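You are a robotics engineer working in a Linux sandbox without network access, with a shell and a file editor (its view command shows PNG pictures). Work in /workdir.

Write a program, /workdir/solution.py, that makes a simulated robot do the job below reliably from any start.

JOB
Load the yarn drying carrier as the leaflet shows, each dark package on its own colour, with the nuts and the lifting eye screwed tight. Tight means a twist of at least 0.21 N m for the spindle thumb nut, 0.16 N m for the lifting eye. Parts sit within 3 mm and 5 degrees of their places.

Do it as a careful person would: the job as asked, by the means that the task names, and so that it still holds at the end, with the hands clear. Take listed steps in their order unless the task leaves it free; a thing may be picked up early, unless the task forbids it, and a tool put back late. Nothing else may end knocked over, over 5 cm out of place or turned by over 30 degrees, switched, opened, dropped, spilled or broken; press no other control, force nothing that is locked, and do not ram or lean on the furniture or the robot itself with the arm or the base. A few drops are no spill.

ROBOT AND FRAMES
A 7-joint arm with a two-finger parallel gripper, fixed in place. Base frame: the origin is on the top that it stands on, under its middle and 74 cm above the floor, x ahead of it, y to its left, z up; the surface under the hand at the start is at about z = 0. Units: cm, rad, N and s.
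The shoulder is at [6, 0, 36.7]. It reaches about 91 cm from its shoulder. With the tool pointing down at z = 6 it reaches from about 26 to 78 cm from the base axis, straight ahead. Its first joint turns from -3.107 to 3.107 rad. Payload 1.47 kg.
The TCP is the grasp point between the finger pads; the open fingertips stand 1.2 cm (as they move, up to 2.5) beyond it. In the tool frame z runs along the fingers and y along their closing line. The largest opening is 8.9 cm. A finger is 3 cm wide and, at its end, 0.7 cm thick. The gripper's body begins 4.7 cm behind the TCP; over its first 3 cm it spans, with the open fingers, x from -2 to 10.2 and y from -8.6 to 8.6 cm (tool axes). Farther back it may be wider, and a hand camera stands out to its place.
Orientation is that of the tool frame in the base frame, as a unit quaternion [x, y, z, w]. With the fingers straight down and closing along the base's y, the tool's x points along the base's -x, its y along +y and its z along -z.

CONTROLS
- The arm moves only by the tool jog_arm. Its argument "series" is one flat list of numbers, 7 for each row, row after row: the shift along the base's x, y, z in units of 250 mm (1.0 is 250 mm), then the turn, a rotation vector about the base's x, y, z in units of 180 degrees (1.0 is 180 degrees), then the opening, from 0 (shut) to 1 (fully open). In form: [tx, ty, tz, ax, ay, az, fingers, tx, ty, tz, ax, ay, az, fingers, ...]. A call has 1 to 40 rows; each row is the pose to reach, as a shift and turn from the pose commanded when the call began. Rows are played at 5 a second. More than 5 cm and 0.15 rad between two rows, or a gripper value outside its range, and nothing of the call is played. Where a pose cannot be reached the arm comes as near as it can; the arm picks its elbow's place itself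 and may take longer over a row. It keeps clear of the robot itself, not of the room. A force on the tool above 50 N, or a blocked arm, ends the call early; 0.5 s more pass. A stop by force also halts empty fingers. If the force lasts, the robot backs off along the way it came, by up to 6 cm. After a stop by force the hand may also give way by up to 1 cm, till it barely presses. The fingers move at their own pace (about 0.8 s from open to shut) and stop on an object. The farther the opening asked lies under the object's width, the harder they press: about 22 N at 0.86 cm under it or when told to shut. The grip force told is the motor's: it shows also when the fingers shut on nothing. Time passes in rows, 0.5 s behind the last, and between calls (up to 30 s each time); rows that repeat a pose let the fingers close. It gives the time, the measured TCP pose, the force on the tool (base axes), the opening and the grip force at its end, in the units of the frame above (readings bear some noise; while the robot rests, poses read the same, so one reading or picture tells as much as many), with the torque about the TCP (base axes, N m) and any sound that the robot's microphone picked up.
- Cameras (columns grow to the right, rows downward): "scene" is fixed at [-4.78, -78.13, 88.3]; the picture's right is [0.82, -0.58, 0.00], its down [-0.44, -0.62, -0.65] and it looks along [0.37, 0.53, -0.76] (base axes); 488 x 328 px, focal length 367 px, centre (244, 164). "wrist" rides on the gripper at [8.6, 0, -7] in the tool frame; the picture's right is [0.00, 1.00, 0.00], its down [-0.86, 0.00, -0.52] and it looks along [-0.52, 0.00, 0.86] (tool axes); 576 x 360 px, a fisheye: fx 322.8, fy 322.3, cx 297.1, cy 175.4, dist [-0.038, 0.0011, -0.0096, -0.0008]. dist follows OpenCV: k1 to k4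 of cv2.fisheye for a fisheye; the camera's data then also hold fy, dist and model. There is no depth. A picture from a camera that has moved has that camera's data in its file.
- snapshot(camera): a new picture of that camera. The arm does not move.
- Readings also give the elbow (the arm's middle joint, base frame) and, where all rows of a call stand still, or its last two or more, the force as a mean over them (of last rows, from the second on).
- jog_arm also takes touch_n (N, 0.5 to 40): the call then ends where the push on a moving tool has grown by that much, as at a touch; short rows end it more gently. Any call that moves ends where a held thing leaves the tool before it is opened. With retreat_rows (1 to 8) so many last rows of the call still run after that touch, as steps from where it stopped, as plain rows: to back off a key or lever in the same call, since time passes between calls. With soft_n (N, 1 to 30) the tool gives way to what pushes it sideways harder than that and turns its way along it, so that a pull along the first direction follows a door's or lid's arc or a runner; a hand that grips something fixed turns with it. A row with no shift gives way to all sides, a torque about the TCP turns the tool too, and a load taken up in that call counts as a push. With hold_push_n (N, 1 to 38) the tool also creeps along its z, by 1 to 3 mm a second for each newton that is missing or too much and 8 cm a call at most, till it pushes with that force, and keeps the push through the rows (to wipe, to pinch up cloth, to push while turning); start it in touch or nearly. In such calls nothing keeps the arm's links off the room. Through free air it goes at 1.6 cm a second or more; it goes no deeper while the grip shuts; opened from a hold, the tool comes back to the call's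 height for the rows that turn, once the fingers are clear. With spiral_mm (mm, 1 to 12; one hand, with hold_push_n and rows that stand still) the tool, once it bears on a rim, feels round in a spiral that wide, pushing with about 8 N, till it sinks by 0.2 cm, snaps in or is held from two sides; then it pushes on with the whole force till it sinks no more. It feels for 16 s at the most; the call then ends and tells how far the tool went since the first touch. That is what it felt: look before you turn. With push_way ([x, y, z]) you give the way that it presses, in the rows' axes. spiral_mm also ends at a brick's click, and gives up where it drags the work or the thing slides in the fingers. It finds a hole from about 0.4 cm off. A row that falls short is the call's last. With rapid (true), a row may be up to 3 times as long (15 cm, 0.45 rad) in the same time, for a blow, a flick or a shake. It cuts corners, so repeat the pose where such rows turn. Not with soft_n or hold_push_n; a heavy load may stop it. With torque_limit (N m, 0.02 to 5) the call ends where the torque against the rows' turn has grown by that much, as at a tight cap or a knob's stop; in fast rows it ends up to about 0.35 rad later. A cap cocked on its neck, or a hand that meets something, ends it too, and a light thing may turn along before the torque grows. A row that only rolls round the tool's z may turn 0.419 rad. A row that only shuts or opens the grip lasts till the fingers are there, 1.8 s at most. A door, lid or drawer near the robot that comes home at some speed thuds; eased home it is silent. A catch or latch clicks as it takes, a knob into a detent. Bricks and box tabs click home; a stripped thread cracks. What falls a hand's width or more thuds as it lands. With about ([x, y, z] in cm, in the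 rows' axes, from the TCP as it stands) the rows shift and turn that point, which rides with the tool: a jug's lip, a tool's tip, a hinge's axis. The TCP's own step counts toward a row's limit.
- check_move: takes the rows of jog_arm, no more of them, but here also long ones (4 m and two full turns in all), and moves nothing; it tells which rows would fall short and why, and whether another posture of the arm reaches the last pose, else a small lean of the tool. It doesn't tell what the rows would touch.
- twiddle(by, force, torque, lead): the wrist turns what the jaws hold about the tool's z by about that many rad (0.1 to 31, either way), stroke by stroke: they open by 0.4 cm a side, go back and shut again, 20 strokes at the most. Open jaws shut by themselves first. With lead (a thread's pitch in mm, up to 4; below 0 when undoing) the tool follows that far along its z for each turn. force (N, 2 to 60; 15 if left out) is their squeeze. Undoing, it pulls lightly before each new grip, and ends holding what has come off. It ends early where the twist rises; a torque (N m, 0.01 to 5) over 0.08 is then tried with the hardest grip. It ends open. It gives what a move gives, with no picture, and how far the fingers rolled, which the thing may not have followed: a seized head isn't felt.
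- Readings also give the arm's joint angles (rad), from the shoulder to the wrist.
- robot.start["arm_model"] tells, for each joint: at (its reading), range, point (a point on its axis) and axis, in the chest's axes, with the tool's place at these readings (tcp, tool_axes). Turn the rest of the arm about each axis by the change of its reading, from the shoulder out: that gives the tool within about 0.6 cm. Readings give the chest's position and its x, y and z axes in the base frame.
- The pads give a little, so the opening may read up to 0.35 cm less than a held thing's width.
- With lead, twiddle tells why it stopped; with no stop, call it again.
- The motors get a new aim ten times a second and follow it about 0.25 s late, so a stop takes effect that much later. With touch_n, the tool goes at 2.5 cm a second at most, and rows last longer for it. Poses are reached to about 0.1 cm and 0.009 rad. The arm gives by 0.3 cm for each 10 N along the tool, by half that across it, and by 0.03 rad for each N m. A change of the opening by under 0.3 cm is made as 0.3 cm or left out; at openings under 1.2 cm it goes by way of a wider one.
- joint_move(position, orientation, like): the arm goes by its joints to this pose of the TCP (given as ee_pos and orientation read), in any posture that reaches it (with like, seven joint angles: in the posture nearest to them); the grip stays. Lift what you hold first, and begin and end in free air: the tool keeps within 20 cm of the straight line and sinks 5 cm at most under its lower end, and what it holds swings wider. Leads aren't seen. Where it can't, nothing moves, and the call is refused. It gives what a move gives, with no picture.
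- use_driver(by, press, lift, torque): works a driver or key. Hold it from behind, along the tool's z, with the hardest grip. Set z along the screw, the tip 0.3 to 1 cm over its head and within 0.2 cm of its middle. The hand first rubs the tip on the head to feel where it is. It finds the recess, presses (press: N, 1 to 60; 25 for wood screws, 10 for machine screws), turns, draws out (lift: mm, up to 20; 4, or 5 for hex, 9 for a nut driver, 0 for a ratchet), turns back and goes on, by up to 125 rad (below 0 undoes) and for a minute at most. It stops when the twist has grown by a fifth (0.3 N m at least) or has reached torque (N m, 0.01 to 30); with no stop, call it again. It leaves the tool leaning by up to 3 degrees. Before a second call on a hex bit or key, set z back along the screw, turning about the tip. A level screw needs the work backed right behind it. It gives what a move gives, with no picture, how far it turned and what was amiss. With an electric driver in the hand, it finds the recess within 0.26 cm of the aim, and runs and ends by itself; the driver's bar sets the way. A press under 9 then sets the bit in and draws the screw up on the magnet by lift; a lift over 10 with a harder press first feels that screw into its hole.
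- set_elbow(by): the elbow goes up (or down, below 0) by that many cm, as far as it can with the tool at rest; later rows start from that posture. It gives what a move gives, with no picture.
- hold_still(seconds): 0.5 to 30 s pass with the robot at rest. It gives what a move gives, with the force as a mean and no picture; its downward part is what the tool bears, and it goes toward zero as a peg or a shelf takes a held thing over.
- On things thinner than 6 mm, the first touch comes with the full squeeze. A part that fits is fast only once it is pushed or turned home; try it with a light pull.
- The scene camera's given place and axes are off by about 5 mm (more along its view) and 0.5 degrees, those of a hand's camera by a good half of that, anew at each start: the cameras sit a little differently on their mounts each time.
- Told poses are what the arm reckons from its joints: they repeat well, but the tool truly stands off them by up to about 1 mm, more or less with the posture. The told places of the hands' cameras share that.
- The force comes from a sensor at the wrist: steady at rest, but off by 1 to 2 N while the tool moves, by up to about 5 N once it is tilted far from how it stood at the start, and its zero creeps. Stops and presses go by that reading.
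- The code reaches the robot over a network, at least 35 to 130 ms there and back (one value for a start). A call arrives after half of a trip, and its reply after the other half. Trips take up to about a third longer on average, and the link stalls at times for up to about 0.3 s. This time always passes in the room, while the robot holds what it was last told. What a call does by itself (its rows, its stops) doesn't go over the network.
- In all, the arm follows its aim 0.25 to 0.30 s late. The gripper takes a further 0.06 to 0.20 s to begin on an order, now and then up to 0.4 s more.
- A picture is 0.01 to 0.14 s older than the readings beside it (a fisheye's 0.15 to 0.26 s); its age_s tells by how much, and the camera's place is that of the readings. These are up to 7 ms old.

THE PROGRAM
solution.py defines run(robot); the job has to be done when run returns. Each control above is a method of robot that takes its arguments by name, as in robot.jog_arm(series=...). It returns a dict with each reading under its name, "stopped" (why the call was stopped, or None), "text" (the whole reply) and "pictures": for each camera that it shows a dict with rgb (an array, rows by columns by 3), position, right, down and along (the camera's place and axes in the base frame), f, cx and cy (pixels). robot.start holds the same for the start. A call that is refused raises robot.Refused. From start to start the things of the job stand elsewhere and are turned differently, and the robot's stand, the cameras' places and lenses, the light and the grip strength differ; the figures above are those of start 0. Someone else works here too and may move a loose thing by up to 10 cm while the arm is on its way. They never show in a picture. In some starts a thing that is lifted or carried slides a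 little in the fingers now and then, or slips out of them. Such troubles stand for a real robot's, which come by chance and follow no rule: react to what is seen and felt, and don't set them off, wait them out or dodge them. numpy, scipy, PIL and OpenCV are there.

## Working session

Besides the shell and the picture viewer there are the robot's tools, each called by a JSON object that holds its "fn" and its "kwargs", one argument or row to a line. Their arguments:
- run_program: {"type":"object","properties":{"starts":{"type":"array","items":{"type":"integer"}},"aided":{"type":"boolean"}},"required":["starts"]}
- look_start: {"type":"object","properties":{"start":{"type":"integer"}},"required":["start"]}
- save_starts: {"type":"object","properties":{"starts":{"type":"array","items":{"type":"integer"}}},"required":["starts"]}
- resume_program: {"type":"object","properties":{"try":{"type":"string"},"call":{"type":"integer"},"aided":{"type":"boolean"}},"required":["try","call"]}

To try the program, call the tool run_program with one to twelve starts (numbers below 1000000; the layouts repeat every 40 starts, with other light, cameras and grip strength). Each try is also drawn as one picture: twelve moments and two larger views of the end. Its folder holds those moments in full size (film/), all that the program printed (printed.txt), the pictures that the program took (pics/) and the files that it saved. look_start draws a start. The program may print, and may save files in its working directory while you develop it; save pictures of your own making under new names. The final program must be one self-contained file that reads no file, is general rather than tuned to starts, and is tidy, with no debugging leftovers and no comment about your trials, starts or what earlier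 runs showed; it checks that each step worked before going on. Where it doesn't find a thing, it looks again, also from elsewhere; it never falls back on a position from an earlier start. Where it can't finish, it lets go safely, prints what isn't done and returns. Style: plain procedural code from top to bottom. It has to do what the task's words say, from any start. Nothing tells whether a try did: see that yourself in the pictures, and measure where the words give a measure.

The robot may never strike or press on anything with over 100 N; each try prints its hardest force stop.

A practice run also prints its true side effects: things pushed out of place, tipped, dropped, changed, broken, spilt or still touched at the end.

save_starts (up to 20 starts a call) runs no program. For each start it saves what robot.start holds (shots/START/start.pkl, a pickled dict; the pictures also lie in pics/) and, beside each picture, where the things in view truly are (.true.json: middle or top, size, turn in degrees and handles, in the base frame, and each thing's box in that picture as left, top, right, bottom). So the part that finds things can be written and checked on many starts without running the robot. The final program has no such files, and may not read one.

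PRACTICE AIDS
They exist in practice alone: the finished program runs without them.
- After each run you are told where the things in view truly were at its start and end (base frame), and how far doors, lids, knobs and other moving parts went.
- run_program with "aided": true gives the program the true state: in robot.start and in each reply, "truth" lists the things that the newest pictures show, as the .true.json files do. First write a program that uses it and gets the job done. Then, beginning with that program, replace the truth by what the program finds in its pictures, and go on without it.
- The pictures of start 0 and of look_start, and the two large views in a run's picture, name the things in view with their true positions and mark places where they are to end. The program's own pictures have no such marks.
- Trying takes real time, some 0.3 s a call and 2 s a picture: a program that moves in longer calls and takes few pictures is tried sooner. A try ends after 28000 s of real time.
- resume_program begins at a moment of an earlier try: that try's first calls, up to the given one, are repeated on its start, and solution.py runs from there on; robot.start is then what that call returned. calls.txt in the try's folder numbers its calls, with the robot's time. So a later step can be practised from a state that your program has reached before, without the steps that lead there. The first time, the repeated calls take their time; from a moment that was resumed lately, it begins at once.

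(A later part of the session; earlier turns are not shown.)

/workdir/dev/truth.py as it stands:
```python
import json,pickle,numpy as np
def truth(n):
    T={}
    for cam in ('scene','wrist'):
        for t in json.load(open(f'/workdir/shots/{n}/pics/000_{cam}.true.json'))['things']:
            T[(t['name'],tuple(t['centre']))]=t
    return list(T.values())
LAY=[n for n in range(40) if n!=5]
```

```bash
cd /workdir; cat dev/k3.py dev/k4.py
```

```text
# ---------------------------------------------------------------- moving

NOW = {}  # the latest readings, the opening last asked for, and the correction of the hand camera


def note(reply):
    NOW.update(place=np.array(reply["ee_pos"]), turn=Rotation.from_quat(reply["orientation"]).as_matrix(),
               q=np.array(reply["joint angles"]), width=reply["width"], force=np.array(reply["wrist_force"]))
    return reply


def rows_through(stops, width, stride):
    """Rows that lead from the present pose through the stops, each a place and the tool's axes."""
    rows, place, turn = [], NOW["place"], NOW["turn"]
    for next_place, next_turn in stops:
        swing = Rotation.from_matrix(next_turn @ turn.T).as_rotvec()
        count = int(max(length(next_place - place) / stride, length(swing) / 0.13)) + 1
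        for s in np.arange(1, count + 1) / count:
            turned = Rotation.from_rotvec(s * swing) * Rotation.from_matrix(turn @ NOW["turn"].T)
            rows += [*(place + s * (next_place - place) - NOW["place"]) / 25, *turned.as_rotvec() / np.pi, width / 8.9]
        place, turn = next_place, next_turn
    return [float(x) for x in rows]


def in_reach(robot, stops):
    return "fall short" not in robot.check_move(series=rows_through(stops, NOW["opening"], 4.0))["text"]


def jog(robot, stops, width=None, stride=4.0, **options):
    """Move through the stops; tells whether the last one was reached without a stop."""
    NOW["opening"] = NOW["opening"] if width is None else min(width, 8.9)
    reply = note(robot.jog_arm(series=rows_through(stops, NOW["opening"], stride), **options))
    return not reply["stopped"] and length(NOW["place"] - stops[-1][0]) < 0.5


def set_fingers(robot, width):
    NOW["opening"] = min(width, 8.9)
    note(robot.jog_arm(series=[0.0] * 6 + [float(NOW["opening"] / 8.9)]))


def line_costs(starts, goals, posts, load):
    """The worst cost on straight joint-space lines; a tool that sinks or swings wide is ruled out too."""
    s = np.linspace(0, 1, 17)[1:-1, None, None]
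    q = starts + s * (goals - starts)
    a, b, tcp = frames(starts)[2], frames(goals)[2], frames(q)[2]
    astray = (tcp[..., 2] < np.minimum(a[:, 2], b[:, 2]) - 4) | (length(tcp - a - s * (b - a)) > 19)
    return (strain(q.reshape(-1, 7), NOW["width"], posts, load).reshape(astray.shape) + 100 * astray).max(0)


def swing_to(robot, q, splits=2):
    """Go to a posture by the joints; a move that is refused is tried in halves."""
    _, _, place, turn = frames(q)
    try:
        reply = note(robot.joint_move(position=place.tolist(), like=q.tolist(),
                                      orientation=Rotation.from_matrix(turn).as_quat().tolist()))
    except robot.Refused:
        return splits > 0 and swing_to(robot, (NOW["q"] + q) / 2, splits - 1) and swing_to(robot, q, splits - 1)
    return not reply["stopped"] and length(NOW["place"] - place) < 1.0


def carry_to(robot, q, posts, load):
    """Go to a posture; a load is taken along the tool's way at an even pace where jogging can follow that way."""
    _, _, places, turns = frames(np.linspace(NOW["q"], q, int(abs(q - NOW["q"]).max() / 0.1) + 2)[1:])
    if len(load) and sweep(NOW["q"][None], places[:, None], turns[:, None], NOW["width"], posts, load)[1][0] < 100:
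        stops = list(zip(places, turns))
        if all(jog(robot, stops[i:i + 8], stride=4.5) for i in range(0, len(stops), 8)) and abs(NOW["q"] - q).max() < 0.15:
            return True
    return swing_to(robot, q)


def travel(robot, goal, posts, load=()):
    """Go by the joints to a posture at travelling height, straight or by way of a posture in between."""
    if line_costs(NOW["q"][None], goal[None], posts, load)[0] < 100 and carry_to(robot, goal, posts, load):
        return True
    spread = np.random.default_rng(0).normal(size=(150, 7)) * [0.5, 0.35, 0.5, 0.4, 0.5, 0.4, 0.5]
    vias = (NOW["q"] + goal) / 2 + [0, 0, 0, -0.3, 0, 0, 0] + spread
    low = min(NOW["place"][2], frames(goal)[2][2])
    vias = vias[(strain(vias, NOW["width"], posts, load) < 1) & (frames(vias)[2][:, 2] > low)]
    if not len(vias):
        return False
    here, there = np.tile(NOW["q"], (len(vias), 1)), np.tile(goal, (len(vias), 1))
    cost = line_costs(here, vias, posts, load) + line_costs(vias, there, posts, load)
    cost += abs(vias - here).max(1) + abs(vias - there).max(1)
    return any(carry_to(robot, vias[i], posts, load) and carry_to(robot, goal, posts, load) for i in np.argsort(cost)[:3] if cost[i] < 100)


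def snap(robot):
    """A picture from the hand at rest, with the balls that hide things in it."""
    note(robot.hold_still(seconds=0.5))
    pic = robot.snapshot(camera="wrist")["pictures"]["wrist"]
    pic = dict(pic, **{key: np.array(pic[key], float) for key in ("position", "right", "down", "along")})
    return dict(pic, hiders=placed(finger_balls(NOW["width"]) + [0, 0, 0, 0.2], NOW["place"], NOW["turn"]))


def view(robot, target, side, posts):
    """Bring the hand camera high over a spot of the table, looking straight down; side picks the way round."""
    out = np.subtract(target[:2], SHOULDER[:2])
    yaws = np.arctan2(out[1], out[0]) + side * np.array([1.2, 1.5, 0.9, 2.0, 0.4])
    turns = pointing_down(yaws, 0.545)
    spots = [*(SHOULDER[:2] + unit(out) * np.clip(length(out), 30, 62)), 45] - rz(yaws) @ [6, 0, 0]
    q, index = postures(spots - turns @ [8.6, 0, -7], turns, 0.1)
    if not len(q):
        return False
    cost = strain(q, NOW["width"], posts) + 0.5 * index + 0.2 * abs(q - NOW["q"]).max(1) + 0.5 * abs(q[:, 2])
    return any(travel(robot, q[i], posts) for i in np.argsort(cost)[:12:4] if cost[i] < 100)


# ---------------------------------------------------------------- what is on the table

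# The leaflet's steps in their order: the spindle (3 is the centre stud), and the part's kind and name.
STEPS = [(index, kind, names[index] if names else kind)
         for kind, names in (("package", DARK), ("spacer", ()), ("package", PALE), ("plate", ()), ("nut", ()))
         for index in range(3)] + [(3, "eye", "eye")]
SPINDLES, TIPS = np.vstack([around(np.zeros(3), 6.5, 3), np.zeros(3)]), (18.3, 18.3, 18.3, 4.4)
YAWS = np.arange(24) * np.pi / 12
PARTS = []  # the loose parts: kind, name, the place of the foot, axes, and the pictures that show them best
SPOTS = []  # free places to put something down
CARRIER = {}  # its place and axes
STACKS = ([], [], [], [])  # the kinds of the parts on each spindle, from below


def spindle(index, z=0.0):
    return CARRIER["place"] + CARRIER["turn"] @ SPINDLES[index] + z * UP


def stack_top(kinds):
    return SEAT_Z + sum(SHAPES[kind]["height"] for kind in kinds)


def middle(part):
    return part["place"] + SHAPES[part["kind"]]["middle"] * part["turn"][:, 2]


def standing(part):
    return part["turn"][2, 2] > 0.5


def balls_of(part):
    if part["kind"] == "eye":
        balls = [[*p, 0.6] for p in 1.61 * RING[::3]] + [[0, 0, z, 1.0] for z in np.linspace(-16.75, -2.75, 8)]
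        return placed(np.array(balls), middle(part), part["turn"])
    return np.array([[*middle(part), SHAPES[part["kind"]]["radius"]]])


def posts_of(part):
    if part["kind"] == "eye":
        return [[x, y, r + 0.4, z + r] for x, y, z, r in balls_of(part)]
    shape, upright = SHAPES[part["kind"]], abs(part["turn"][2, 2])
    lean, (x, y, z) = np.sqrt(max(1 - upright ** 2, 0)), middle(part)
    return [[x, y, np.hypot(shape["radius"], lean * shape["height"] / 2), z + upright * shape["height"] / 2 + lean * shape["radius"]]]


def obstacles(but_part=None, but_spindle=None):
    """All that stands on the table, as upright posts."""
    posts = [[*SHOULDER[:2], 1, 1]] + [post for part in PARTS if part is not but_part for post in posts_of(part)]
    if CARRIER:
        posts.append([*CARRIER["place"][:2], 10.5, SEAT_Z])
        for i in set(range(3)) - {but_spindle}:
            posts += [[*spindle(i)[:2], 2.85, stack_top(STACKS[i][:4])], [*spindle(i)[:2], 1.55 if "nut" in STACKS[i] else 0.75, TIPS[i] + 0.4]]
        if STACKS[3] and but_spindle != 3:
            posts.append([*spindle(3)[:2], 2.1, stack_top(STACKS[3]) + 0.6])
    return np.array(posts)


def stack_balls():
    return [[*spindle(i, z), 2.7] for i in range(3) if STACKS[i] for z in np.arange(4.5, stack_top(STACKS[i][:4]) - 1.4, 1.35)]


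def spindle_edges(index):
    """The edges at the top of a spindle and of what is on it, about the spindle's axis."""
    kinds = STACKS[index]
    edges = [shifted(SHAPES[kinds[-1]]["edges"], stack_top(kinds[:-1]) * UP) if kinds else rim(2.0, DISC_Z)]
    if len(kinds) < 3:
        edges.append(flanks(0.75, stack_top(kinds) + 1, 16.0, 12))
    edges.append(flanks(0.4, 17.3, 18.1, 4) if len(kinds) < 5 else shifted(SHAPES["plate"]["edges"], stack_top(kinds[:3]) * UP)[:40])
    return np.concatenate(edges)


def fit_carrier(pics, place, turn):
    edges = [rim(10.5, DISC_Z, -1, count=60)]
    edges += [shifted(np.concatenate([rim(3.4, DISC_Z, count=60), spindle_edges(i)]), SPINDLES[i]) for i in range(3)]
    return fit(pics, np.concatenate(edges), place, turn, [1, 1, 0, 0, 0, 0.1], (5, 3, 2, 1.2))


def table_grid(step, z):
    ticks = np.arange(-90, 100, step)
    return np.stack([*np.meshgrid(ticks, ticks), np.full((len(ticks),) * 2, z)], -1)


def well_seen(pic, grid):
    cells = length(grid - camera(pic)[0]) < 56
    cells[cells] = in_sight(pic, grid[cells])
    return cells


def find_carrier(pics):
    """Look for three coloured rings that lie as the carrier's do; tells whether they were found."""
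    grid, guesses = table_grid(0.5, DISC_Z), []
    hits, views = np.zeros((3,) + grid.shape[:2], np.float32), np.full(grid.shape[:2], 0.5, np.float32)
    for pic in pics:
        colours, seen = sample(pic, project(pic, grid)), well_seen(pic, grid)
        hits += [coloured(colours, name + " ring") & seen for name in DARK]
        views += seen
    reach = np.hypot(*np.meshgrid(*[np.arange(-10, 11) / 2] * 2))
    band, margin = (reach > 2.1) & (reach < 3.3), reach > 4.2
    rings = [cv2.filter2D(h / views, -1, band / band.sum() - margin / margin.sum() / 2) for h in hits]
    for yaw in np.arange(48) * np.pi / 24:
        steps = np.round(SPINDLES @ rz(yaw).T * 2).astype(int)
        score = np.min([np.roll(ring, (-dy, -dx), (0, 1)) for ring, (dx, dy, _) in zip(rings, steps)], 0)
        guesses.append((score.max(), grid.reshape(-1, 3)[score.argmax()] * [1, 1, 0], rz(yaw)))
    fits = [fit_carrier(pics, place, turn) for _, place, turn in sorted(guesses, key=lambda g: -g[0])[:3]]
    place, turn, quality = max(fits, key=lambda f: f[2])
    if quality > 0.4:
        CARRIER.update(place=place, turn=turn)
    return quality > 0.4


def plain(pic, points):
    """Which of a table of points show bare table or tray."""
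    colours = sample(pic, project(pic, points))
    return (busy(pic, points) < 0.3) & (coloured(colours, "tray") | coloured(colours, "table"))


def free_spots(pics):
    """Bare places within easy reach, clear of the carrier but not far from it, the best first."""
    grid = table_grid(0.3, 0.25)
    seen = [well_seen(pic, grid) for pic in pics]
    bare = sum(plain(pic, grid) & cells for pic, cells in zip(pics, seen))
    room = 0.3 * cv2.distanceTransform((bare > 0.6 * sum(seen) + 0.5).astype(np.uint8), cv2.DIST_L2, 5)
    apart, out = length(grid - CARRIER["place"]), length((grid - SHOULDER)[..., :2])
    merit = (20 + np.minimum(room, 5.5) - 0.08 * abs(out - 46) - 0.12 * apart) * (room > 3.6) * (apart > 22) * (out > 28) * (out < 66)
    spots = []
    while len(spots) < 6 and merit.max() > 0:
        spots.append(grid.reshape(-1, 3)[merit.argmax()])
        merit[length(grid - spots[-1]) < 9] = 0
    return spots


def missing():
    """The names of the parts that are still to be loaded but have not been seen."""
    names = [name for _, _, name in STEPS[sum(map(len, STACKS)):]]
    for part in PARTS:
        if part["name"] in names:
            names.remove(part["name"])
    return names


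def yellow_yarn():
    return [middle(part) for part in PARTS if part["name"] == "yellow"] + ([spindle(0, 13.5)] if len(STACKS[0]) > 2 else [])


def list_parts(pics, groups):
    PARTS.clear()
    for group in groups:
        kind, name = group[0]["kind"], group[0]["name"]
        if kind != "seat" and name in missing() and sum(one["merit"] for one in group) > 0.17:
            place = locate(group)
            floor = 0.5 * (share(group[0]["pic"], around(place, SHAPES[kind]["radius"] + 1.2), "tray") > 0.4)
            if abs(place[2] - floor) < 0.35:
                place[2] = floor
            steepest = min(group, key=lambda one: length((camera(one["pic"])[0] - place)[:2]) - 20 * one["merit"])
            PARTS.append(dict(kind=kind, name=name, place=place, turn=np.eye(3), pics=[steepest["pic"]]))
    eye = eye_in(pics, yellow_yarn())
    if eye:
        PARTS.append(eye)


def ring_of_views(radius, first, last, count):
    """Spots round the robot, out with the hand one way round and back with it the other way."""
    angles = np.linspace(first, last, count)
    return [(SHOULDER + rz(a) @ [radius, 0, 0], side) for side, some in ((-1, angles[::2]), (1, angles[::-2])) for a in some]


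def pictures_from(robot, views):
    return [snap(robot) for target, side in views if view(robot, target, side, obstacles())]


def survey(robot):
    """Look the table over from above and list what is on it; looks from more places as long as something is missing."""
    pics, found, carrier_seen = [], [], False
    for views in (ring_of_views(45, -1.4, 1.2, 8), None, ring_of_views(62, -1.5, 1.4, 8), ring_of_views(30, -1.8, 1.8, 6)):
        if views is None:
            heaps = [[middle(p) for p in PARTS if (p["kind"] in ("package", "eye")) == large] for large in (False, True)]
            views = [(np.mean(heap, 0), side) for heap in heaps if heap for side in (1, -1)]
        elif carrier_seen and not missing():
            break
        fresh = pictures_from(robot, views)
        if not fresh:
            continue
        if not pics and not any(STACKS):
            CAMERA["white"] = table_colour(fresh)
        pics += fresh
        carrier_seen = carrier_seen or (any(STACKS) and find_carrier(pics))
        found += [one for pic in fresh for kind in SHAPES if kind != "eye"
                  for one in sightings(masked(pic, stack_balls()), kind, DISC_Z if kind == "seat" else 0.4)]
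        if not any(STACKS):
            calibrate(grouped(found))
            carrier_seen = find_carrier(pics)
        list_parts(pics, grouped(found))
    if carrier_seen:
        SPOTS[:] = free_spots(pics)
    return carrier_seen


def inspect_eye(robot, eye):
    """Look at the eye from four sides and place it anew; tells whether it is still about."""
    centre = middle(eye) if standing(eye) else eye["place"] + 7 * eye["turn"][:, 2]
    offsets = around(np.zeros(3), 9 if standing(eye) else 13, 4) @ rz(np.arctan2(eye["turn"][1, 2], eye["turn"][0, 2])).T
    pics = pictures_from(robot, [(centre + offset, side) for offset, side in zip(offsets, (1, 1, -1, -1))])
    seen = eye_in(pics, yellow_yarn())
    if seen:
        eye.update(seen)
        SPOTS[:] = (free_spots(pics)[:3] + SPOTS)[:6]
    return seen is not None
```

```bash
cd /workdir; cat dev/k5.py
```

```text
# ---------------------------------------------------------------- taking and putting down

HELD = {}  # the part in the fingers, with its place and axes in the tool frame
LEANS = np.array([0, 0.2, -0.2, 0.4, -0.4, 0.6, -0.6, 0.8, -0.8])
CLEAR = 1.3  # how much wider than a part the fingers open
LOWEST = 14.0  # the TCP's least height over a spindle, whose tip would meet the palm


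def load_balls():
    return balls_of(HELD) if HELD else ()


def held_pose():
    return NOW["place"] + NOW["turn"] @ HELD["place"], NOW["turn"] @ HELD["turn"]


def still_holding():
    return bool(HELD) and abs(NOW["width"] - HELD["width"]) < 0.4


def travel_height(part):
    return 44.0 if part.get("kind") == "eye" else 34.0


def rise(robot):
    """Go straight up out of the things on the table, and on to the nearest gate."""
    height = max(travel_height(HELD), NOW["place"][2])
    clear = np.array([*NOW["place"][:2], min(NOW["place"][2] + height - 26, height)])
    return jog(robot, [(clear, NOW["turn"]), (gate(clear, height), NOW["turn"])])


def go_to_gate(robot, ways, posts):
    """Travel to the gate of the first of the ways that the arm can follow to its end."""
    for way in ways[:1] + ways[4:40:8]:
        if travel(robot, way["high"], posts, load_balls()) and in_reach(robot, [(way[key], way["turn"]) for key in ("over", "place")]):
            return way
        if HELD and not still_holding():
            break
    return None


def settle(robot, place, turn):
    """Move to a pose, and once more if the arm stops short of it."""
    reached = jog(robot, [(place, turn)], stride=2.0)
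    if reached and length((NOW["place"] - place)[:2]) > 0.05:
        reached = jog(robot, [(place, turn)])
    return reached


def lower_to(robot, z, force, stride=0.4, **options):
    """Lower the TCP by touch; tells whether it got there. A stop is a touch only if the hand gets no farther from there."""
    turn = NOW["turn"]
    for _ in range(5):
        before = NOW["place"]
        if jog(robot, [(np.array([*before[:2], z]), turn)], stride=stride, touch_n=force, **options):
            return True
        if before[2] - NOW["place"][2] < 0.15 or (HELD and not still_holding()):
            break
    return False


def level(axis):
    """The least turn that takes the upright to an axis."""
    return Rotation.align_vectors([axis], [UP])[0].as_matrix()


def heading(vector):
    return np.arctan2(vector[..., 1], vector[..., 0])


def clutter(pic, points, turns, width):
    """For each grip, how much lies where the fingertips would come down beside a low part."""
    prints = np.array([[x, side * (width / 2 + y), 0] for x in np.linspace(-1.7, 1.7, 12) for y in np.linspace(0.45, 1.6, 6) for side in (1, -1)])
    return busy(pic, points[:, None] + prints @ rz(heading(turns[:, :, 1]) + np.pi / 2).transpose(0, 2, 1)).mean(1)


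def grips(part):
    """The tool poses that take a part, a cost for each, and the width that the fingers shut on."""
    kind, axis = part["kind"], part["turn"][:, 2]
    width = {"eye": 1.1}.get(kind, 2 * SHAPES[kind]["radius"])
    if not standing(part):
        # From the side, slanted toward the top end, so that the hand is still above it once the part is upright.
        heights, slants = ([9.8, 8.5, 11, 7.2, 12.2, 6, 13.2], [0.5, 0.35, 0.65, 0.2, 0.8, 0]) if kind == "eye" else ([3.4], [0.8, 0.7, 0.9])
        rank, side, order = (g.ravel() for g in np.meshgrid(range(len(heights)), [1, -1], range(len(slants))))
        slant, points = np.take(slants, order), part["place"] + np.take(heights, rank)[:, None] * axis
        turns = rz(heading(axis)) @ ry(np.arccos(axis[2])) @ pointing_down((side + 1) * np.pi / 2, side * (slant - np.pi / 2))
        inside = np.stack([-side * np.minimum(2 * slant, 1), 0 * side, finger_reach(width) - (0.65 - 0.5 * np.sin(slant)) / np.cos(slant)], -1)
        places = points - np.einsum("nij,nj->ni", turns, inside if kind == "eye" else 0 * inside + [0, 0, 0.6])
        hand = (places - part["place"])[:, None] + HAND_BALLS[:, :3] @ turns.transpose(0, 2, 1)
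        too_low = (hand @ axis - HAND_BALLS[:, 3]).min(1) < 1.5
        costs = 0.3 * (rank + order) + 12 * clutter(part["pics"][0], points, turns, width) * (kind == "eye")
        return places, turns, costs + 100 * too_low, width
    if kind == "eye":
        yaw, lean = (g.ravel() for g in np.meshgrid(heading(part["turn"][:, 0]) + np.array([0, np.pi]), LEANS[:5]))
        turns = pointing_down(yaw, lean)
        return middle(part) - 1.2 * turns[:, :, 2], turns, 8 * abs(lean), width
    yaw, lean = (g.ravel() for g in np.meshgrid(YAWS, LEANS))
    turns, height = part["turn"] @ pointing_down(yaw, lean), {"package": 4.3, "nut": 1.15}.get(kind, 0.6)
    bite = np.clip((height - 0.1 - 1.5 * abs(np.sin(lean))) / np.cos(lean), -0.2, 1.0)
    places = part["place"] + height * axis - (finger_reach(width) - bite)[:, None] * turns[:, :, 2]
    costs = 6 * abs(lean) + 8 * abs(turns[:, 2, 1])
    if kind != "package" and part["pics"]:
        costs += 12 * clutter(part["pics"][0], np.tile(middle(part), (len(yaw), 1)), turns, width)
    return places, turns, costs, width


def recheck(pic, part):
    """Fit a part anew to a fresh picture; tells whether it is still there."""
    shape, pic = SHAPES[part["kind"]], masked(pic, stack_balls())
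    if part["kind"] == "eye":
        ring = middle(part) + 1.61 * RING @ part["turn"].T
        return in_sight(pic, ring).mean() < 0.6 or share(pic, ring, "yellow") > 0.5
    if in_sight(pic, around(middle(part), shape["radius"])).mean() < 0.8:
        return True
    edges, lean = shifted(shape["edges"], -shape["middle"] * UP), 0.15 * (part["kind"] != "nut")
    fits = [fit([pic], edges, middle(part), part["turn"], [0.5, 0.5, 0.03, give, give, 0], (6, 3, 2, 1.2)) for give in (0, lean)]
    centre, turn, quality = fits[int(fits[1][2] > fits[0][2] + 0.12)]
    if quality < 0.42 or recognise(pic, part["kind"], centre + shape["middle"] * turn[:, 2]) != part["name"]:
        return False
    part.update(place=centre - shape["middle"] * turn[:, 2], turn=level(turn[:, 2]))
    return True


def reach_down(robot, goal, turn):
    """Come down on a grip, the last bit by touch; tells whether nothing was in the way."""
    if not (jog(robot, [(goal + 5.0 * UP, turn)], stride=2.5) and settle(robot, goal + 3.0 * UP, turn)):
        return False
    return lower_to(robot, goal[2], 5) or (NOW["place"][2] < goal[2] + 0.35 and jog(robot, [(NOW["place"] + 0.2 * UP, turn)]))


def shut_on(robot, part, width):
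    """Shut the fingers; if they hold something of that width, the part becomes the held one."""
    set_fingers(robot, 0.0)
    if abs(NOW["width"] + 0.15 - width) > 0.45:
        return False
    PARTS[:] = [other for other in PARTS if other is not part]
    centre, turn = NOW["turn"].T @ (middle(part) - NOW["place"]) * [1, 0, 1], NOW["turn"].T @ part["turn"]
    turn = Rotation.align_vectors([turn[:, 2] * [1, 0, 1]], [turn[:, 2]])[0].as_matrix() @ turn
    HELD.update(part, width=NOW["width"], turn=turn, place=centre - SHAPES[part["kind"]]["middle"] * turn[:, 2])
    return True


def take(robot, part):
    """Take a part and lift it; tells whether it is in the fingers."""
    is_eye, shunned = part["kind"] == "eye", 0.0
    for _ in range(3):
        (places, turns, costs, width), posts = grips(part), obstacles(but_part=part)
        opening = width + CLEAR + 1.2 * (is_eye and standing(part))
        load = [[0, 0, z, 1.5] for z in range(4, 20, 3)] if is_eye and standing(part) else [[0, 0, 2.6, width / 2]]
        way = go_to_gate(robot, approaches(NOW["q"], places, turns, costs + shunned, opening, posts, load,
                                           rise=20 if is_eye and not standing(part) else 8, inmost=22, height=travel_height(part)), obstacles())
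        if way is None:
            return False
        if not (jog(robot, [(way["over"], way["turn"])], opening) and recheck(snap(robot), part)):
            return False
        place, turn = (some[way["index"]] for some in grips(part)[:2])
        if reach_down(robot, place, turn) and shut_on(robot, part, width):
            jog(robot, [(NOW["place"] + 3.0 * UP, turn)], stride=0.7)
            return still_holding() and jog(robot, [(way[key], way["turn"]) for key in ("over", "gate")]) and still_holding()
        set_fingers(robot, opening)
        jog(robot, [(way[key], way["turn"]) for key in ("over", "gate")])
        shunned += 4 * (turns[:, :, 1] @ turn[:, 1]) ** 8 * (length(places - place) < (1.6 if is_eye else 9))
    return False


def holding_upright(spot):
    """The tool pose nearest to the present one that holds the part upright with its foot at a spot."""
    turn = level(held_pose()[1][:, 2]).T @ NOW["turn"]
    return spot - turn @ HELD["place"], turn


def put_down(robot):
    """Stand the held part on a free spot and draw the hand back; tells whether it was let go there."""
    opening, spots = HELD["width"] + CLEAR + 1.5 * (HELD["kind"] == "eye"), list(SPOTS)
    while spots and still_holding():
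        turns, posts = np.tile(rz(YAWS) @ HELD["turn"].T, (len(spots), 1, 1)), obstacles()
        places, costs = np.repeat(spots, len(YAWS), 0) - turns @ HELD["place"], 0.4 * np.repeat(range(len(spots)), len(YAWS))
        way = go_to_gate(robot, approaches(NOW["q"], places, turns, costs, opening, posts, load_balls(), height=travel_height(HELD)), posts)
        if way is None:
            return False
        spot, pic = spots.pop(way["index"] // len(YAWS)), masked(snap(robot), placed(load_balls(), NOW["place"], NOW["turn"]))
        area = np.array([around(spot, radius) for radius in (0.7, 1.4, 2.1, 2.8)])
        if (in_sight(pic, area) & ~plain(pic, area)).mean() > 0.15:
            continue
        if jog(robot, [(way["over"], way["turn"]), (way["place"] + 2.0 * UP, way["turn"])], stride=2.5):
            if not lower_to(robot, way["place"][2] - 1.2, 3, 0.2) and still_holding():
                PARTS.append(dict(kind=HELD["kind"], name=HELD["name"], place=held_pose()[0], turn=np.eye(3), pics=[]))
                SPOTS[:] = [other for other in SPOTS if other is not spot]
                HELD.clear()
                set_fingers(robot, opening)
                jog(robot, [(NOW["place"] - 7 * NOW["turn"][:, 2], NOW["turn"])], stride=2.0)
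                jog(robot, [(np.array([*NOW["place"][:2], 34.0]), NOW["turn"])])
                return True
        jog(robot, [(way[key], way["turn"]) for key in ("over", "gate")])
    return False


# ---------------------------------------------------------------- loading

def from_tool(pic):
    """The picture with its camera given in the tool frame. The fingers hide nothing that lies between them."""
    axes = {key: pic[key] @ NOW["turn"] for key in ("right", "down", "along")}
    return dict(pic, **axes, position=(pic["position"] - NOW["place"]) @ NOW["turn"], hiders=np.zeros((0, 4)))


def measure_eye(pics):
    """See how the eye hangs in the fingers now: its ring first, then its foot, which shows best over several pictures."""
    ring, _, quality = fit(pics[-1:], RING_EDGES, middle(HELD), HELD["turn"], [0, 0.1, 0.3, 0, 0, 0], (12, 8, 5, 3, 2))
    ahead, aside = (g.ravel() for g in np.meshgrid(np.arange(-0.3, 0.3, 0.004), np.arange(-0.04, 0.04, 0.004)))
    turns = Rotation.from_rotvec(np.stack([aside, ahead, 0 * ahead], -1)).as_matrix() @ HELD["turn"]
    score = np.mean([edge_share(pic, ROD_EDGES, ring, turns) for pic in pics[-3:]], 0) - 0.4 * np.minimum(np.hypot(ahead, aside), 0.1)
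    HELD.update(place=ring - RING_Z * turns[score.argmax(), :, 2], turn=turns[score.argmax()])
    return quality > 0.3


def measure_held(pic):
    """See how a round part sits in the fingers now."""
    shape, axis = SHAPES[HELD["kind"]], HELD["turn"][:, 2]
    angle, pivot = np.arctan2(axis[0], axis[2]), shape["height"] - (1.5 if HELD["kind"] == "package" else 0.6)
    grip, edges = HELD["place"] + pivot * axis, shifted(shape["edges"], -pivot * UP)
    fits = [fit([pic], edges, grip + [0, 0, slid], ry(angle + swung), [0.3, 0.2, 0.3, 0, give, 0], (8, 5, 3, 1.5))
            for slid, swung, give in [(0, 0, 0)] + [(slid, swung, 0.1) for slid in (0, 0.5, 1) for swung in (0, 0.25, -0.25)]]
    moved = max(fits[1:], key=lambda f: f[2])
    place, turn, quality = moved if moved[2] > fits[0][2] + 0.08 else fits[0]
    if quality > 0.35:
        HELD.update(place=place - pivot * turn[:, 2], turn=turn)
    return quality > 0.35


def aim(pic, index):
    """Fit the carrier to a close picture, then the top of one spindle; gives that spindle's place or None."""
    pic = masked(masked(pic, stack_balls()), placed(load_balls(), NOW["place"], NOW["turn"]) if HELD else ())
    place, turn, quality = fit_carrier([pic], CARRIER["place"], CARRIER["turn"])
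    if quality > 0.4:
        CARRIER.update(place=place, turn=turn)
        return place if index == 3 else fit([pic], spindle_edges(index), spindle(index), np.eye(3), [0.1, 0.1, 0, 0, 0, 0], (3, 2, 1.5))[0]
    if index == 3:
        return None
    place, _, quality = fit([pic], spindle_edges(index), spindle(index), np.eye(3), [0.3, 0.3, 0, 0, 0, 0], (6, 4, 2, 1.5))
    return place if quality > 0.45 else None


def hover(robot, index, foot, offset=0.0):
    """Bring the held part upright over a spindle's tip, by sight; tells whether it got there."""
    is_eye, turns, pics = index == 3, rz(YAWS) @ HELD["turn"].T, []
    behind_stack = 1 + np.cos(3 * (heading(turns[:, :, 0]) - heading(CARRIER["turn"][:, 0])))
    ways = approaches(NOW["q"], spindle(index, foot) - turns @ HELD["place"], turns, 3 * is_eye * behind_stack,
                      5.6 if is_eye else HELD["width"] + CLEAR, obstacles(but_spindle=index),
                      rise=TIPS[0] + 2 - foot, back=0 if is_eye else 3.5, height=travel_height(HELD))
    way = go_to_gate(robot, ways, obstacles())
    if way is None or not jog(robot, [(way["over"], way["turn"])]):
        return False
    for _ in range(5):
        pic = snap(robot)
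        pics.append(from_tool(pic))
        target = aim(pic, index) if still_holding() and (measure_eye(pics) if is_eye else measure_held(pics[-1])) else None
        if target is None:
            return False
        place, turn = held_pose()
        if turn[2, 2] > np.cos(0.05) and place[2] < TIPS[index] + 4:
            return settle(robot, *holding_upright(target + offset + (TIPS[index] + 0.7) * UP))
        jog(robot, [holding_upright(np.array([*(target if is_eye else place)[:2], max(TIPS[index] + 2.5, place[2] - 7)]))], stride=2.5)
    return False


def shows_on(pic, index, name, loose=0.0):
    """Whether a picture shows the newest part of a stack in its place, or up to a loose height above it."""
    kind, foot = STACKS[index][-1], spindle(index, stack_top(STACKS[index][:-1]) + loose / 2)
    if kind == "eye":
        turns = rz(YAWS[:12])
        turn = turns[edge_share(pic, SHAPES[kind]["edges"], foot, turns, 3.0).argmax()]
        place, _, quality = fit([pic], SHAPES[kind]["edges"], foot, turn, [0.3, 0.3, 0.3, 0, 0, 0.2], (8, 6, 4, 3, 2))
        return quality > 0.35 and abs(place[2] - foot[2]) < 0.7
    if kind != "nut":
        pic = masked(pic, [[*spindle(index, z), 0.8] for z in np.arange(stack_top(STACKS[index]) + 1.5, TIPS[index], 0.8)])
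    place, _, quality = fit([pic], SHAPES[kind]["edges"], foot, np.eye(3), [0.15, 0.15, 0.3, 0, 0, 0], (5, 3, 2, 1.5))
    return quality > 0.4 and abs(place[2] - foot[2]) < 0.45 + loose / 2 and recognise(pic, kind, place + SHAPES[kind]["height"] * UP) == name


def seen_from_above(robot, index, name, loose=0.0):
    """Look from two sides whether the newest part of a stack is in its place."""
    for side in (1, -1):
        if view(robot, spindle(index) + rz(heading(spindle(index) - SHOULDER)) @ [0, 5 * side, 0], side, obstacles()):
            pic = snap(robot)
            aim(pic, index)
            if shows_on(pic, index, name, loose):
                return True
    return False


def seated(robot, index, name):
    """Draw the hand up and look whether the newest part is in its place."""
    turn, up = NOW["turn"], np.array([*NOW["place"][:2], max(NOW["place"][2] + 5, 23)])
    jog(robot, [(up, turn), (up + UP - 3.5 * unit(turn[:, 0] * [1, 1, 0]), turn)])
    good = shows_on(snap(robot), index, name)
    rise(robot)
    return good or seen_from_above(robot, index, name)


def come_over(robot, index, z, width, yaws=YAWS):
    """Bring the empty hand upright down on a spindle's axis by touch; tells whether it began to come down there."""
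    places, posts = np.tile(spindle(index, z), (len(yaws), 1)), obstacles(but_spindle=index)
    ways = approaches(NOW["q"], places, pointing_down(yaws), 0 * yaws, width, posts, rise=max(24 - z, 5))
    way = go_to_gate(robot, ways, obstacles())
    if way is None or not (jog(robot, [(way["over"], way["turn"])], width) and settle(robot, way["over"] - UP, way["turn"])):
        return False
    lower_to(robot, z, 8)
    return True


def slip_on(robot, index):
    """Slide the held part down a spindle as far as the hand can follow, and let go; tells whether it is in its place."""
    kind, name = HELD["kind"], HELD["name"]
    foot = max(stack_top(STACKS[index]) + 0.15, LOWEST + HELD["place"] @ HELD["turn"][:, 2])
    for offset in [0.0, *around(np.zeros(3), 0.3, 4)]:
        if not hover(robot, index, foot, offset):
            return False
        above, goal = NOW["place"][2], max(NOW["place"][2] + foot - held_pose()[0][2], LOWEST)
        if lower_to(robot, goal, 14, soft_n=1.5) or NOW["place"][2] < goal + 0.5 or not still_holding():
            break
        jog(robot, [(np.array([*NOW["place"][:2], above + 1]), NOW["turn"])], stride=0.6, soft_n=1.5)
        rise(robot)
    else:
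        return False
    set_fingers(robot, HELD["width"] + CLEAR)
    HELD.clear()
    STACKS[index].append(kind)
    if seated(robot, index, name):
        return True
    pressed = come_over(robot, index, max(stack_top(STACKS[index]) + finger_reach(2.2) + 0.2, LOWEST), 2.2)
    if pressed and seated(robot, index, name):
        return True
    STACKS[index].pop()
    return False
```

```bash
cd /workdir; cat dev/k6.py; cat dev/dbg.py; cat dev/t9.py; cat dev/vt.py
```

```text
# ---------------------------------------------------------------- screwing

NUT_TWIST, EYE_TWIST = 0.3, 0.26  # N m
NUT_OPENING, EYE_OPENING = 4.4, 5.6  # these clear the part as the hand goes back
NUT_GRIP, EYE_GRIP = 20.2, 22.9  # the TCP's height for a part at the start of its thread
TRAVEL = 0.8  # how far a part sinks as it is screwed home


def tighten_nut(robot):
    """Run down the nut that stands between the fingers; tells whether it twice withstood the full twist."""
    proofs = 0
    for _ in range(6):
        reply = note(robot.twiddle(by=31 if not proofs else 3, lead=1.25, torque=NUT_TWIST))
        if NOW["width"] < 3.3:
            break
        proofs = proofs + 1 if "rose to the torque" in reply["text"] else 0
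        if proofs == 2:
            break
    set_fingers(robot, NUT_OPENING)
    return proofs == 2


def roll(robot, angle, step, **options):
    """Roll the hand on the spot, clockwise from above; tells whether the twist stopped it."""
    count = int(abs(angle) / step) + 1
    rows = [[0, 0, 0, 0, 0, -s * angle / np.pi, NOW["opening"] / 8.9] for s in np.arange(1, count + 1) / count]
    return bool(note(robot.jog_arm(series=np.ravel(rows).tolist(), **options))["stopped"])


def tighten_eye(robot):
    """Run down the eye that stands between the fingers, by half turns; tells whether it twice withstood the full twist."""
    home, proofs, centre = False, 0, NOW["place"]
    for _ in range(30):
        if NOW["q"][6] > (2.2 if home else 1.0):
            set_fingers(robot, EYE_OPENING)
            roll(robot, -np.pi, 0.4)
            jog(robot, [(np.array([*centre[:2], EYE_GRIP]), level(-NOW["turn"][:, 2]).T @ NOW["turn"])])
        set_fingers(robot, 0.0)
        if abs(NOW["width"] - 0.95) > 0.45:
            break
        before = NOW["place"]
        if home:
            home = roll(robot, 0.7, 0.05, torque_limit=EYE_TWIST)
            proofs = proofs + 1 if home else 0
            if proofs == 2:
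                break
            set_fingers(robot, 2.0)
        else:
            home = roll(robot, 1.6 - NOW["q"][6], 0.25, torque_limit=0.12, soft_n=2)
            centre = (before + NOW["place"]) / 2
    set_fingers(robot, EYE_OPENING)
    return proofs == 2


def tighten(robot, index, yaws):
    """Screw tight the nut or eye that stands on its thread; tells whether it is tight in its place.

    Unless the hand is upright round the part already, it first comes down on it with the camera toward one of the yaws."""
    is_eye = index == 3
    there = length(NOW["place"] - spindle(index, EYE_GRIP if is_eye else NUT_GRIP)) < 1.0 and NOW["turn"][2, 2] < -np.cos(0.1)
    for _ in range(3):
        if there:
            jog(robot, [(np.array([*NOW["place"][:2], EYE_GRIP if is_eye else NUT_GRIP]), level(-NOW["turn"][:, 2]).T @ NOW["turn"])])
        elif not (rise(robot) and come_over(robot, index, *((EYE_GRIP, EYE_OPENING) if is_eye else (NUT_GRIP, NUT_OPENING)), yaws)):
            return False
        tight, there = (tighten_eye if is_eye else tighten_nut)(robot), False
        yaws = heading(NOW["turn"][:, 0]) + (np.array([0, np.pi]) if is_eye else YAWS)
        if seated(robot, index, STACKS[index][-1]) and tight:
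            return True
    return False


def thread_takes(robot):
    """Turn the held eye a little and try it with a light pull; tells whether the thread holds it."""
    z = NOW["place"][2]
    roll(robot, np.clip(2.9 - NOW["q"][6], 0.5, 2.5), 0.2, torque_limit=0.12, soft_n=2, hold_push_n=4, push_way=[0, 0, -1])
    free = jog(robot, [(np.array([*NOW["place"][:2], z + 0.7]), NOW["turn"])], stride=0.1, touch_n=4)
    lower_to(robot, z - 0.6, 3, 0.2, soft_n=1.5)
    return not free


def screw_on(robot, index):
    """Set the held nut or eye on its thread and screw it tight; tells whether it is tight in its place."""
    kind = HELD["kind"]
    if not hover(robot, index, stack_top(STACKS[index])):
        return False
    lower_to(robot, NOW["place"][2] - 2.2, 3, 0.2, soft_n=1.5)
    for attempt in range(3):
        if attempt:
            note(robot.jog_arm(series=[0.0] * 35, hold_push_n=5, spiral_mm=2 + attempt, push_way=[0, 0, -1]))
        if not still_holding():
            return False
        if thread_takes(robot) if kind == "eye" else held_pose()[0][2] < TIPS[index] - 0.3:
            break
    else:
        jog(robot, [(NOW["place"] + 2 * UP, NOW["turn"])], stride=0.3, soft_n=1.5)
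        return False
    if kind == "nut":
        CARRIER["place"] = CARRIER["place"] + (held_pose()[0] - spindle(index)) * [1, 1, 0]
    HELD.clear()
    STACKS[index].append(kind)
    set_fingers(robot, EYE_OPENING if kind == "eye" else NUT_OPENING)
    if tighten(robot, index, heading(NOW["turn"][:, 0]) + (np.array([0, np.pi]) if kind == "eye" else YAWS)):
        return True
    STACKS[index].pop()
    return False


# ---------------------------------------------------------------- the job

def fetch(robot, part):
    """Take a part so that it can be loaded; one that lies is first stood up on a free spot."""
    if part["kind"] == "eye" and not inspect_eye(robot, part):
        return False
    if standing(part):
        return take(robot, part)
    if not (take(robot, part) and put_down(robot)):
        return False
    part = PARTS[-1]
    return (part["kind"] != "eye" or inspect_eye(robot, part)) and standing(part) and take(robot, part)


def free_hand(robot):
    """Get the hand empty and up out of the way; tells whether it is empty."""
    if not still_holding():
        HELD.clear()
    rise(robot)
    if HELD and not put_down(robot) and still_holding():
        return False
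    HELD.clear()
    set_fingers(robot, 8.9)
    return True


def on_after_all(robot, index, kind, name):
    """After a setback, look whether the part has got onto its spindle nevertheless, and finish it if so."""
    STACKS[index].append(kind)
    if kind not in ("nut", "eye"):
        done = seen_from_above(robot, index, name)
    else:
        done = seen_from_above(robot, index, name, TRAVEL) and tighten(robot, index, YAWS)
    if not done:
        STACKS[index].pop()
    return done


def do_step(robot, index, kind, name):
    """Load one part; after a setback the table is looked over anew and the step begins again."""
    for attempt in range(6):
        parts = [part for part in PARTS if part["name"] == name]
        if parts and fetch(robot, parts[attempt % len(parts)]) and (screw_on if kind in ("nut", "eye") else slip_on)(robot, index):
            return True
        if not (free_hand(robot) and survey(robot)):
            break
        if name in missing() and on_after_all(robot, index, kind, name):
            return True
    return False


def run(robot):
    note(robot.start)
    NOW["opening"] = 8.9
    rise(robot)
    if not survey(robot):
        print("Not done: the carrier was not found, so nothing is loaded.")
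        return
    for number, step in enumerate(STEPS):
        if not do_step(robot, *step):
            print("Not done:", ", ".join(name for _, _, name in STEPS[number:]))
            return
    print("The carrier is loaded and tight.")


import pickle,time
np.set_printoptions(precision=2,suppress=True,linewidth=250)
LOG=[]; _F=open('trace.txt','w'); _D=[0]; _T=[0.0]
def _s(x,n=150):
    if isinstance(x,dict): return '{%s %s}'%(x.get('name',''),_s(x.get('place','')))
    if isinstance(x,tuple): return '('+', '.join(_s(y) for y in x)+')'
    if isinstance(x,np.ndarray) and x.shape==(3,3): return 'z'+str(x[:,2])
    if isinstance(x,(float,np.floating)): return '%.2f'%x
    if isinstance(x,list) and x and isinstance(x[0],dict): return '[%d]'%len(x)
    return str(x)[:n].replace('\n','')
def P(*a): print(' '*_D[0],*a,file=_F,flush=True)
def _trace(name):
    f=globals()[name]
    def g(*a,**k):
        args=' '.join(_s(x,30) for x in a if isinstance(x,(int,str,float,dict)))
        big=name in _BIG
        if big: P('>',name,args,'t=%.0f'%_T[0]); _D[0]+=1
        try: r=f(*a,**k)
        finally:
            if big: _D[0]-=1
        P('<',name,'' if big else args,'=',_s(r)); return r
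    globals()[name]=g
_BIG=[n for n in 'do_step survey take slip_on screw_on tighten tighten_eye hover seated put_down inspect_eye free_hand come_over on_after_all seen_from_above'.split() if n in globals()]
for n in _BIG+[n for n in 'recheck measure_held measure_eye aim find_carrier reach_down shut_on eye_in shows_on tighten_nut thread_takes'.split() if n in globals()]: _trace(n)
_snap=snap
def snap(robot):
    p=_snap(robot); p['i']=len(LOG)
    LOG.append(dict(pic=p,p=NOW['place'],R=NOW['turn'],w=NOW['width'],held={k:v for k,v in HELD.items() if k!='pics'},stacks=[list(s) for s in STACKS],carrier=dict(CARRIER),cam=dict(CAMERA),parts=[dict(x,pics=[q['i'] for q in x['pics']]) for x in PARTS],spots=list(SPOTS),t=_T[0],truth=_TR[0]))
    P('snap',len(LOG)-1,NOW['place']); return p
_fit=fit; _LASTFIT=[None]
def fit(*a,**k):
    r=_fit(*a,**k); _LASTFIT[0]=r
    import sys
    who=sys._getframe(1).f_code.co_name
    if who in ('recheck','shows_on','fit_carrier_','measure_eye'): P('  fit',who,_s(r))
    return r
_mh=measure_held
def measure_held(pic):
    b=(HELD['place'].copy(),HELD['turn'][:,2].copy()); r=_mh(pic); P('  held',b[0],b[1],'->',HELD['place'],HELD['turn'][:,2]); return r
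_me=measure_eye
def measure_eye(pics):
    b=(HELD['place'].copy(),HELD['turn'][:,2].copy()); r=_me(pics); P('  held',b[0],b[1],'->',HELD['place'],HELD['turn'][:,2]); return r
_sv=survey
def survey(robot):
    r=_sv(robot); P('  found',CARRIER.get('place'),'missing',missing(),'spots',[s[:2].round() for s in SPOTS],[(p['name'],p['place'].round(1)) for p in PARTS]); return r
_gg=go_to_gate
def go_to_gate(robot,ways,posts):
    w=_gg(robot,ways,posts)
    P('way',len(ways),'None' if w is None else 'rank %d cost %.1f z%s x%s q%s'%([i for i,x in enumerate(ways) if x is w][0],w['cost'],w['turn'][:,2],w['turn'][:,0],w['q'])); return w
_TR=[None]
class _R:
    def __init__(s,r): s.r=r; s.start=r.start; s.Refused=r.Refused; s.n=0
    def __getattr__(s,name):
        def call(**k):
            try: r=getattr(s.r,name)(**k)
            except s.r.Refused as e: P('REFUSED',name,NOW['q'],np.array(k.get('like',0)),str(e)[:60]); raise
            s.n+=1
            _T[0]=r.get('t',_T[0])
            if r.get('truth'): _TR[0]=r['truth']
            o={a:b for a,b in k.items() if a not in('series','position','orientation','like','seconds','camera')}
            if name=='check_move':
                if 'fall short' in r['text']: P('#%d'%s.n,name,r['text'][:200])
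            elif name not in('snapshot','hold_still') and (o or r.get('stopped') or r.get('heard') or _VERB[0]):
                ex={a:b for a,b in r.items() if a in('heard','fingers rolled','strokes','the tool went since the first touch')}
                P('#%d'%s.n,name,','.join('%s=%s'%(a[:6],b) for a,b in o.items() if a!='push_way'),'p',np.array(r['ee_pos']),'w',r['width'],'F',r['wrist_force'],'T',r['wrist_torque'],'q7 %.1f'%r['joint angles'][6],'STOP '+str(r['stopped'])[11:60] if r.get('stopped') else '',_s(str(ex),120) if ex else '', r['text'][r['text'].find('the twist'):][:70] if name=='twiddle' else '')
            return r
        return call
_VERB=[False]
_run=run
def run(robot):
    try: _run(_R(robot))
    finally:
        pickle.dump(LOG,open('log.pkl','wb')); print('stacks',[len(s) for s in STACKS],'t %.0f cpu %.0f'%(_T[0],time.process_time()))
from vt import *
from PIL import Image
def disc(r,step=.5): n=int(r/step); return (np.hypot(*np.mgrid[-n:n+1,-n:n+1])<=n).astype(np.uint8)
ims=[]
for n in [0,1,3,6,7,11,14,23]:
    L=logof(f'020_start{n}'); k=[i for i,l in enumerate(L) if l['spots']][0]; restore(L[k]); pics=[l['pic'] for l in L[:k]]
    t=time.time()
    grid=table_grid(.5,.25)
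    seen=[well_seen(p,grid) for p in pics]
    bare=sum(plain(p,grid)&c for p,c in zip(pics,seen))>0.6*sum(seen)+.5
    clear=cv2.morphologyEx(bare.astype(np.uint8),cv2.MORPH_OPEN,disc(3))
    known=[[*SHOULDER[:2],24],[*CARRIER['place'][:2],15]]+[[x,y,9] for p in PARTS for x,y,_,_ in balls_of(p)]
    for x,y,r in known: clear[length(grid[...,:2]-[x,y])<r]=1
    strange=cv2.morphologyEx(1-clear,cv2.MORPH_OPEN,disc(3.5))
    col=sum(sample(p,project(p,grid))*c[...,None] for p,c in zip(pics,seen))/np.maximum(sum(seen),1)[...,None]
    im=(np.clip(col*190,0,255)).astype(np.uint8); im[strange>0]=im[strange>0]*[1,.55,.55]+[0,0,0]
    for s in L[k]['spots']: cv2.circle(im,(int((s[0]+90)*2),int((s[1]+90)*2)),3,(255,0,255),-1)
    ims.append(im[20:360,150:380].transpose(1,0,2)[::-1,::-1]); print(n,k,time.time()-t)
Image.fromarray(np.vstack([np.hstack(ims[i:i+4]) for i in (0,4)])).save('pics/m.png')
import sys,pickle,time; sys.path.insert(0,'/workdir/dev')
for f in ('k0','k1','k2','k2b','k3','k4','k5','k6'): exec(open(f'/workdir/dev/{f}.py').read())
from truth import *
from mont import mont
np.set_printoptions(precision=2,suppress=True,linewidth=200)
def load(run):
    L=pickle.load(open(f'/workdir/runs/{run}/log.pkl','rb')); out=[]
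    for l in L:
        if l.get('cam','wrist')!='wrist': out.append(None); continue
        R=l['R'] if 'R' in l else Rotation.from_quat(l['q']).as_matrix()
        b=finger_balls(l.get('w',7)); 
        out.append(dict(l['pic'],place=l['p'],turn=R,truth=l.get('truth'),hiders=np.column_stack([l['p']+b[:,:3]@R.T,b[:,3]+0.2])))
    return out
def white(pics):
    px=np.concatenate([p['rgb'][::4,::4].reshape(-1,3) for p in pics if p]).astype(float)
    s=np.ptp(px,axis=1)/px.max(1).clip(1); b=px.mean(1)
    CAMERA['white']=np.median(px[(s<.25)&(b>np.percentile(b,55))],0)
KIND=lambda t:'package' if 'yarn' in t['name'] else 'spacer' if 'spacer' in t['name'] else 'plate' if 'plate' in t['name'] else 'nut' if 'nut' in t['name'] else 'eye' if 'eye' in t['name'] else 'carrier'
def tparts(T):
    out=[]
    for t in T:
        k=KIND(t)
        if k=='carrier':
            for nm,a in zip(DARK,np.radians(t['yaw']+np.array([-90,30,150]))): out.append(dict(kind='seat',name=nm,place=np.array([t['centre'][0]+6.5*np.cos(a),t['centre'][1]+6.5*np.sin(a),2.7]),tilt=0))
        elif k!='eye': out.append(dict(kind=k,name=t['name'].split()[0] if k=='package' else k,place=np.array([*t['centre'][:2],t['foot_top_z'][0]]),tilt=t['tilt']))
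    return out
def overlay(pic,model,place,turn,half=None,K=4):
    P,_,f=edge_points(pic,model,place,turn); uv=project(pic,P); ok=f&in_sight(pic,P)
    c=uv.mean(0); half=half or int(abs(uv-c).max()*1.25)+4; K=200/half
    M=np.array([[K,0,200-K*c[0]],[0,K,200-K*c[1]]]); im=cv2.warpAffine(pic['rgb'],M,(400,400),flags=cv2.INTER_CUBIC)
    for p in uv[ok]: cv2.circle(im,tuple(int(round(x*4)) for x in (p-c)*K+200),5,(255,0,255),-1,cv2.LINE_AA,2)
    return im
import os
def prepared(run):
    pics=load(run); white(pics); f=f'/workdir/runs/{run}/cal.pkl'
    if not os.path.exists(f):
        CAMERA['mount']=np.zeros(6)
        F=[s for p in pics for k in SHAPES if k!='eye' for s in sightings(p,k,2.7 if k=='seat' else .4)]
        G=grouped(F); calibrate(G)
        for s in F: s['pic']=[i for i,p in enumerate(pics) if p is s['pic']][0]
        pickle.dump((CAMERA['mount'],G),open(f,'wb'))
    CAMERA['mount'],G=pickle.load(open(f,'rb'))
    for g in G:
        for s in g: s['pic']=pics[s['pic']]
    return pics,G
SURV=[f'014_start{n}' for n in [1,2,3,4,6,7,8,9,10,11,14,23]]
def logof(run): return pickle.load(open(f'/workdir/runs/{run}/log.pkl','rb'))
def restore(l):
    NOW.update(place=l['p'],turn=l['R'],width=l['w']); HELD.clear(); HELD.update(l['held']); CAMERA.update(l['cam']); CARRIER.clear(); CARRIER.update(l['carrier'])
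    for a,b in zip(STACKS,l['stacks']): a[:]=b
    PARTS[:]=[dict(p) for p in l['parts']]
    return l['pic']
```

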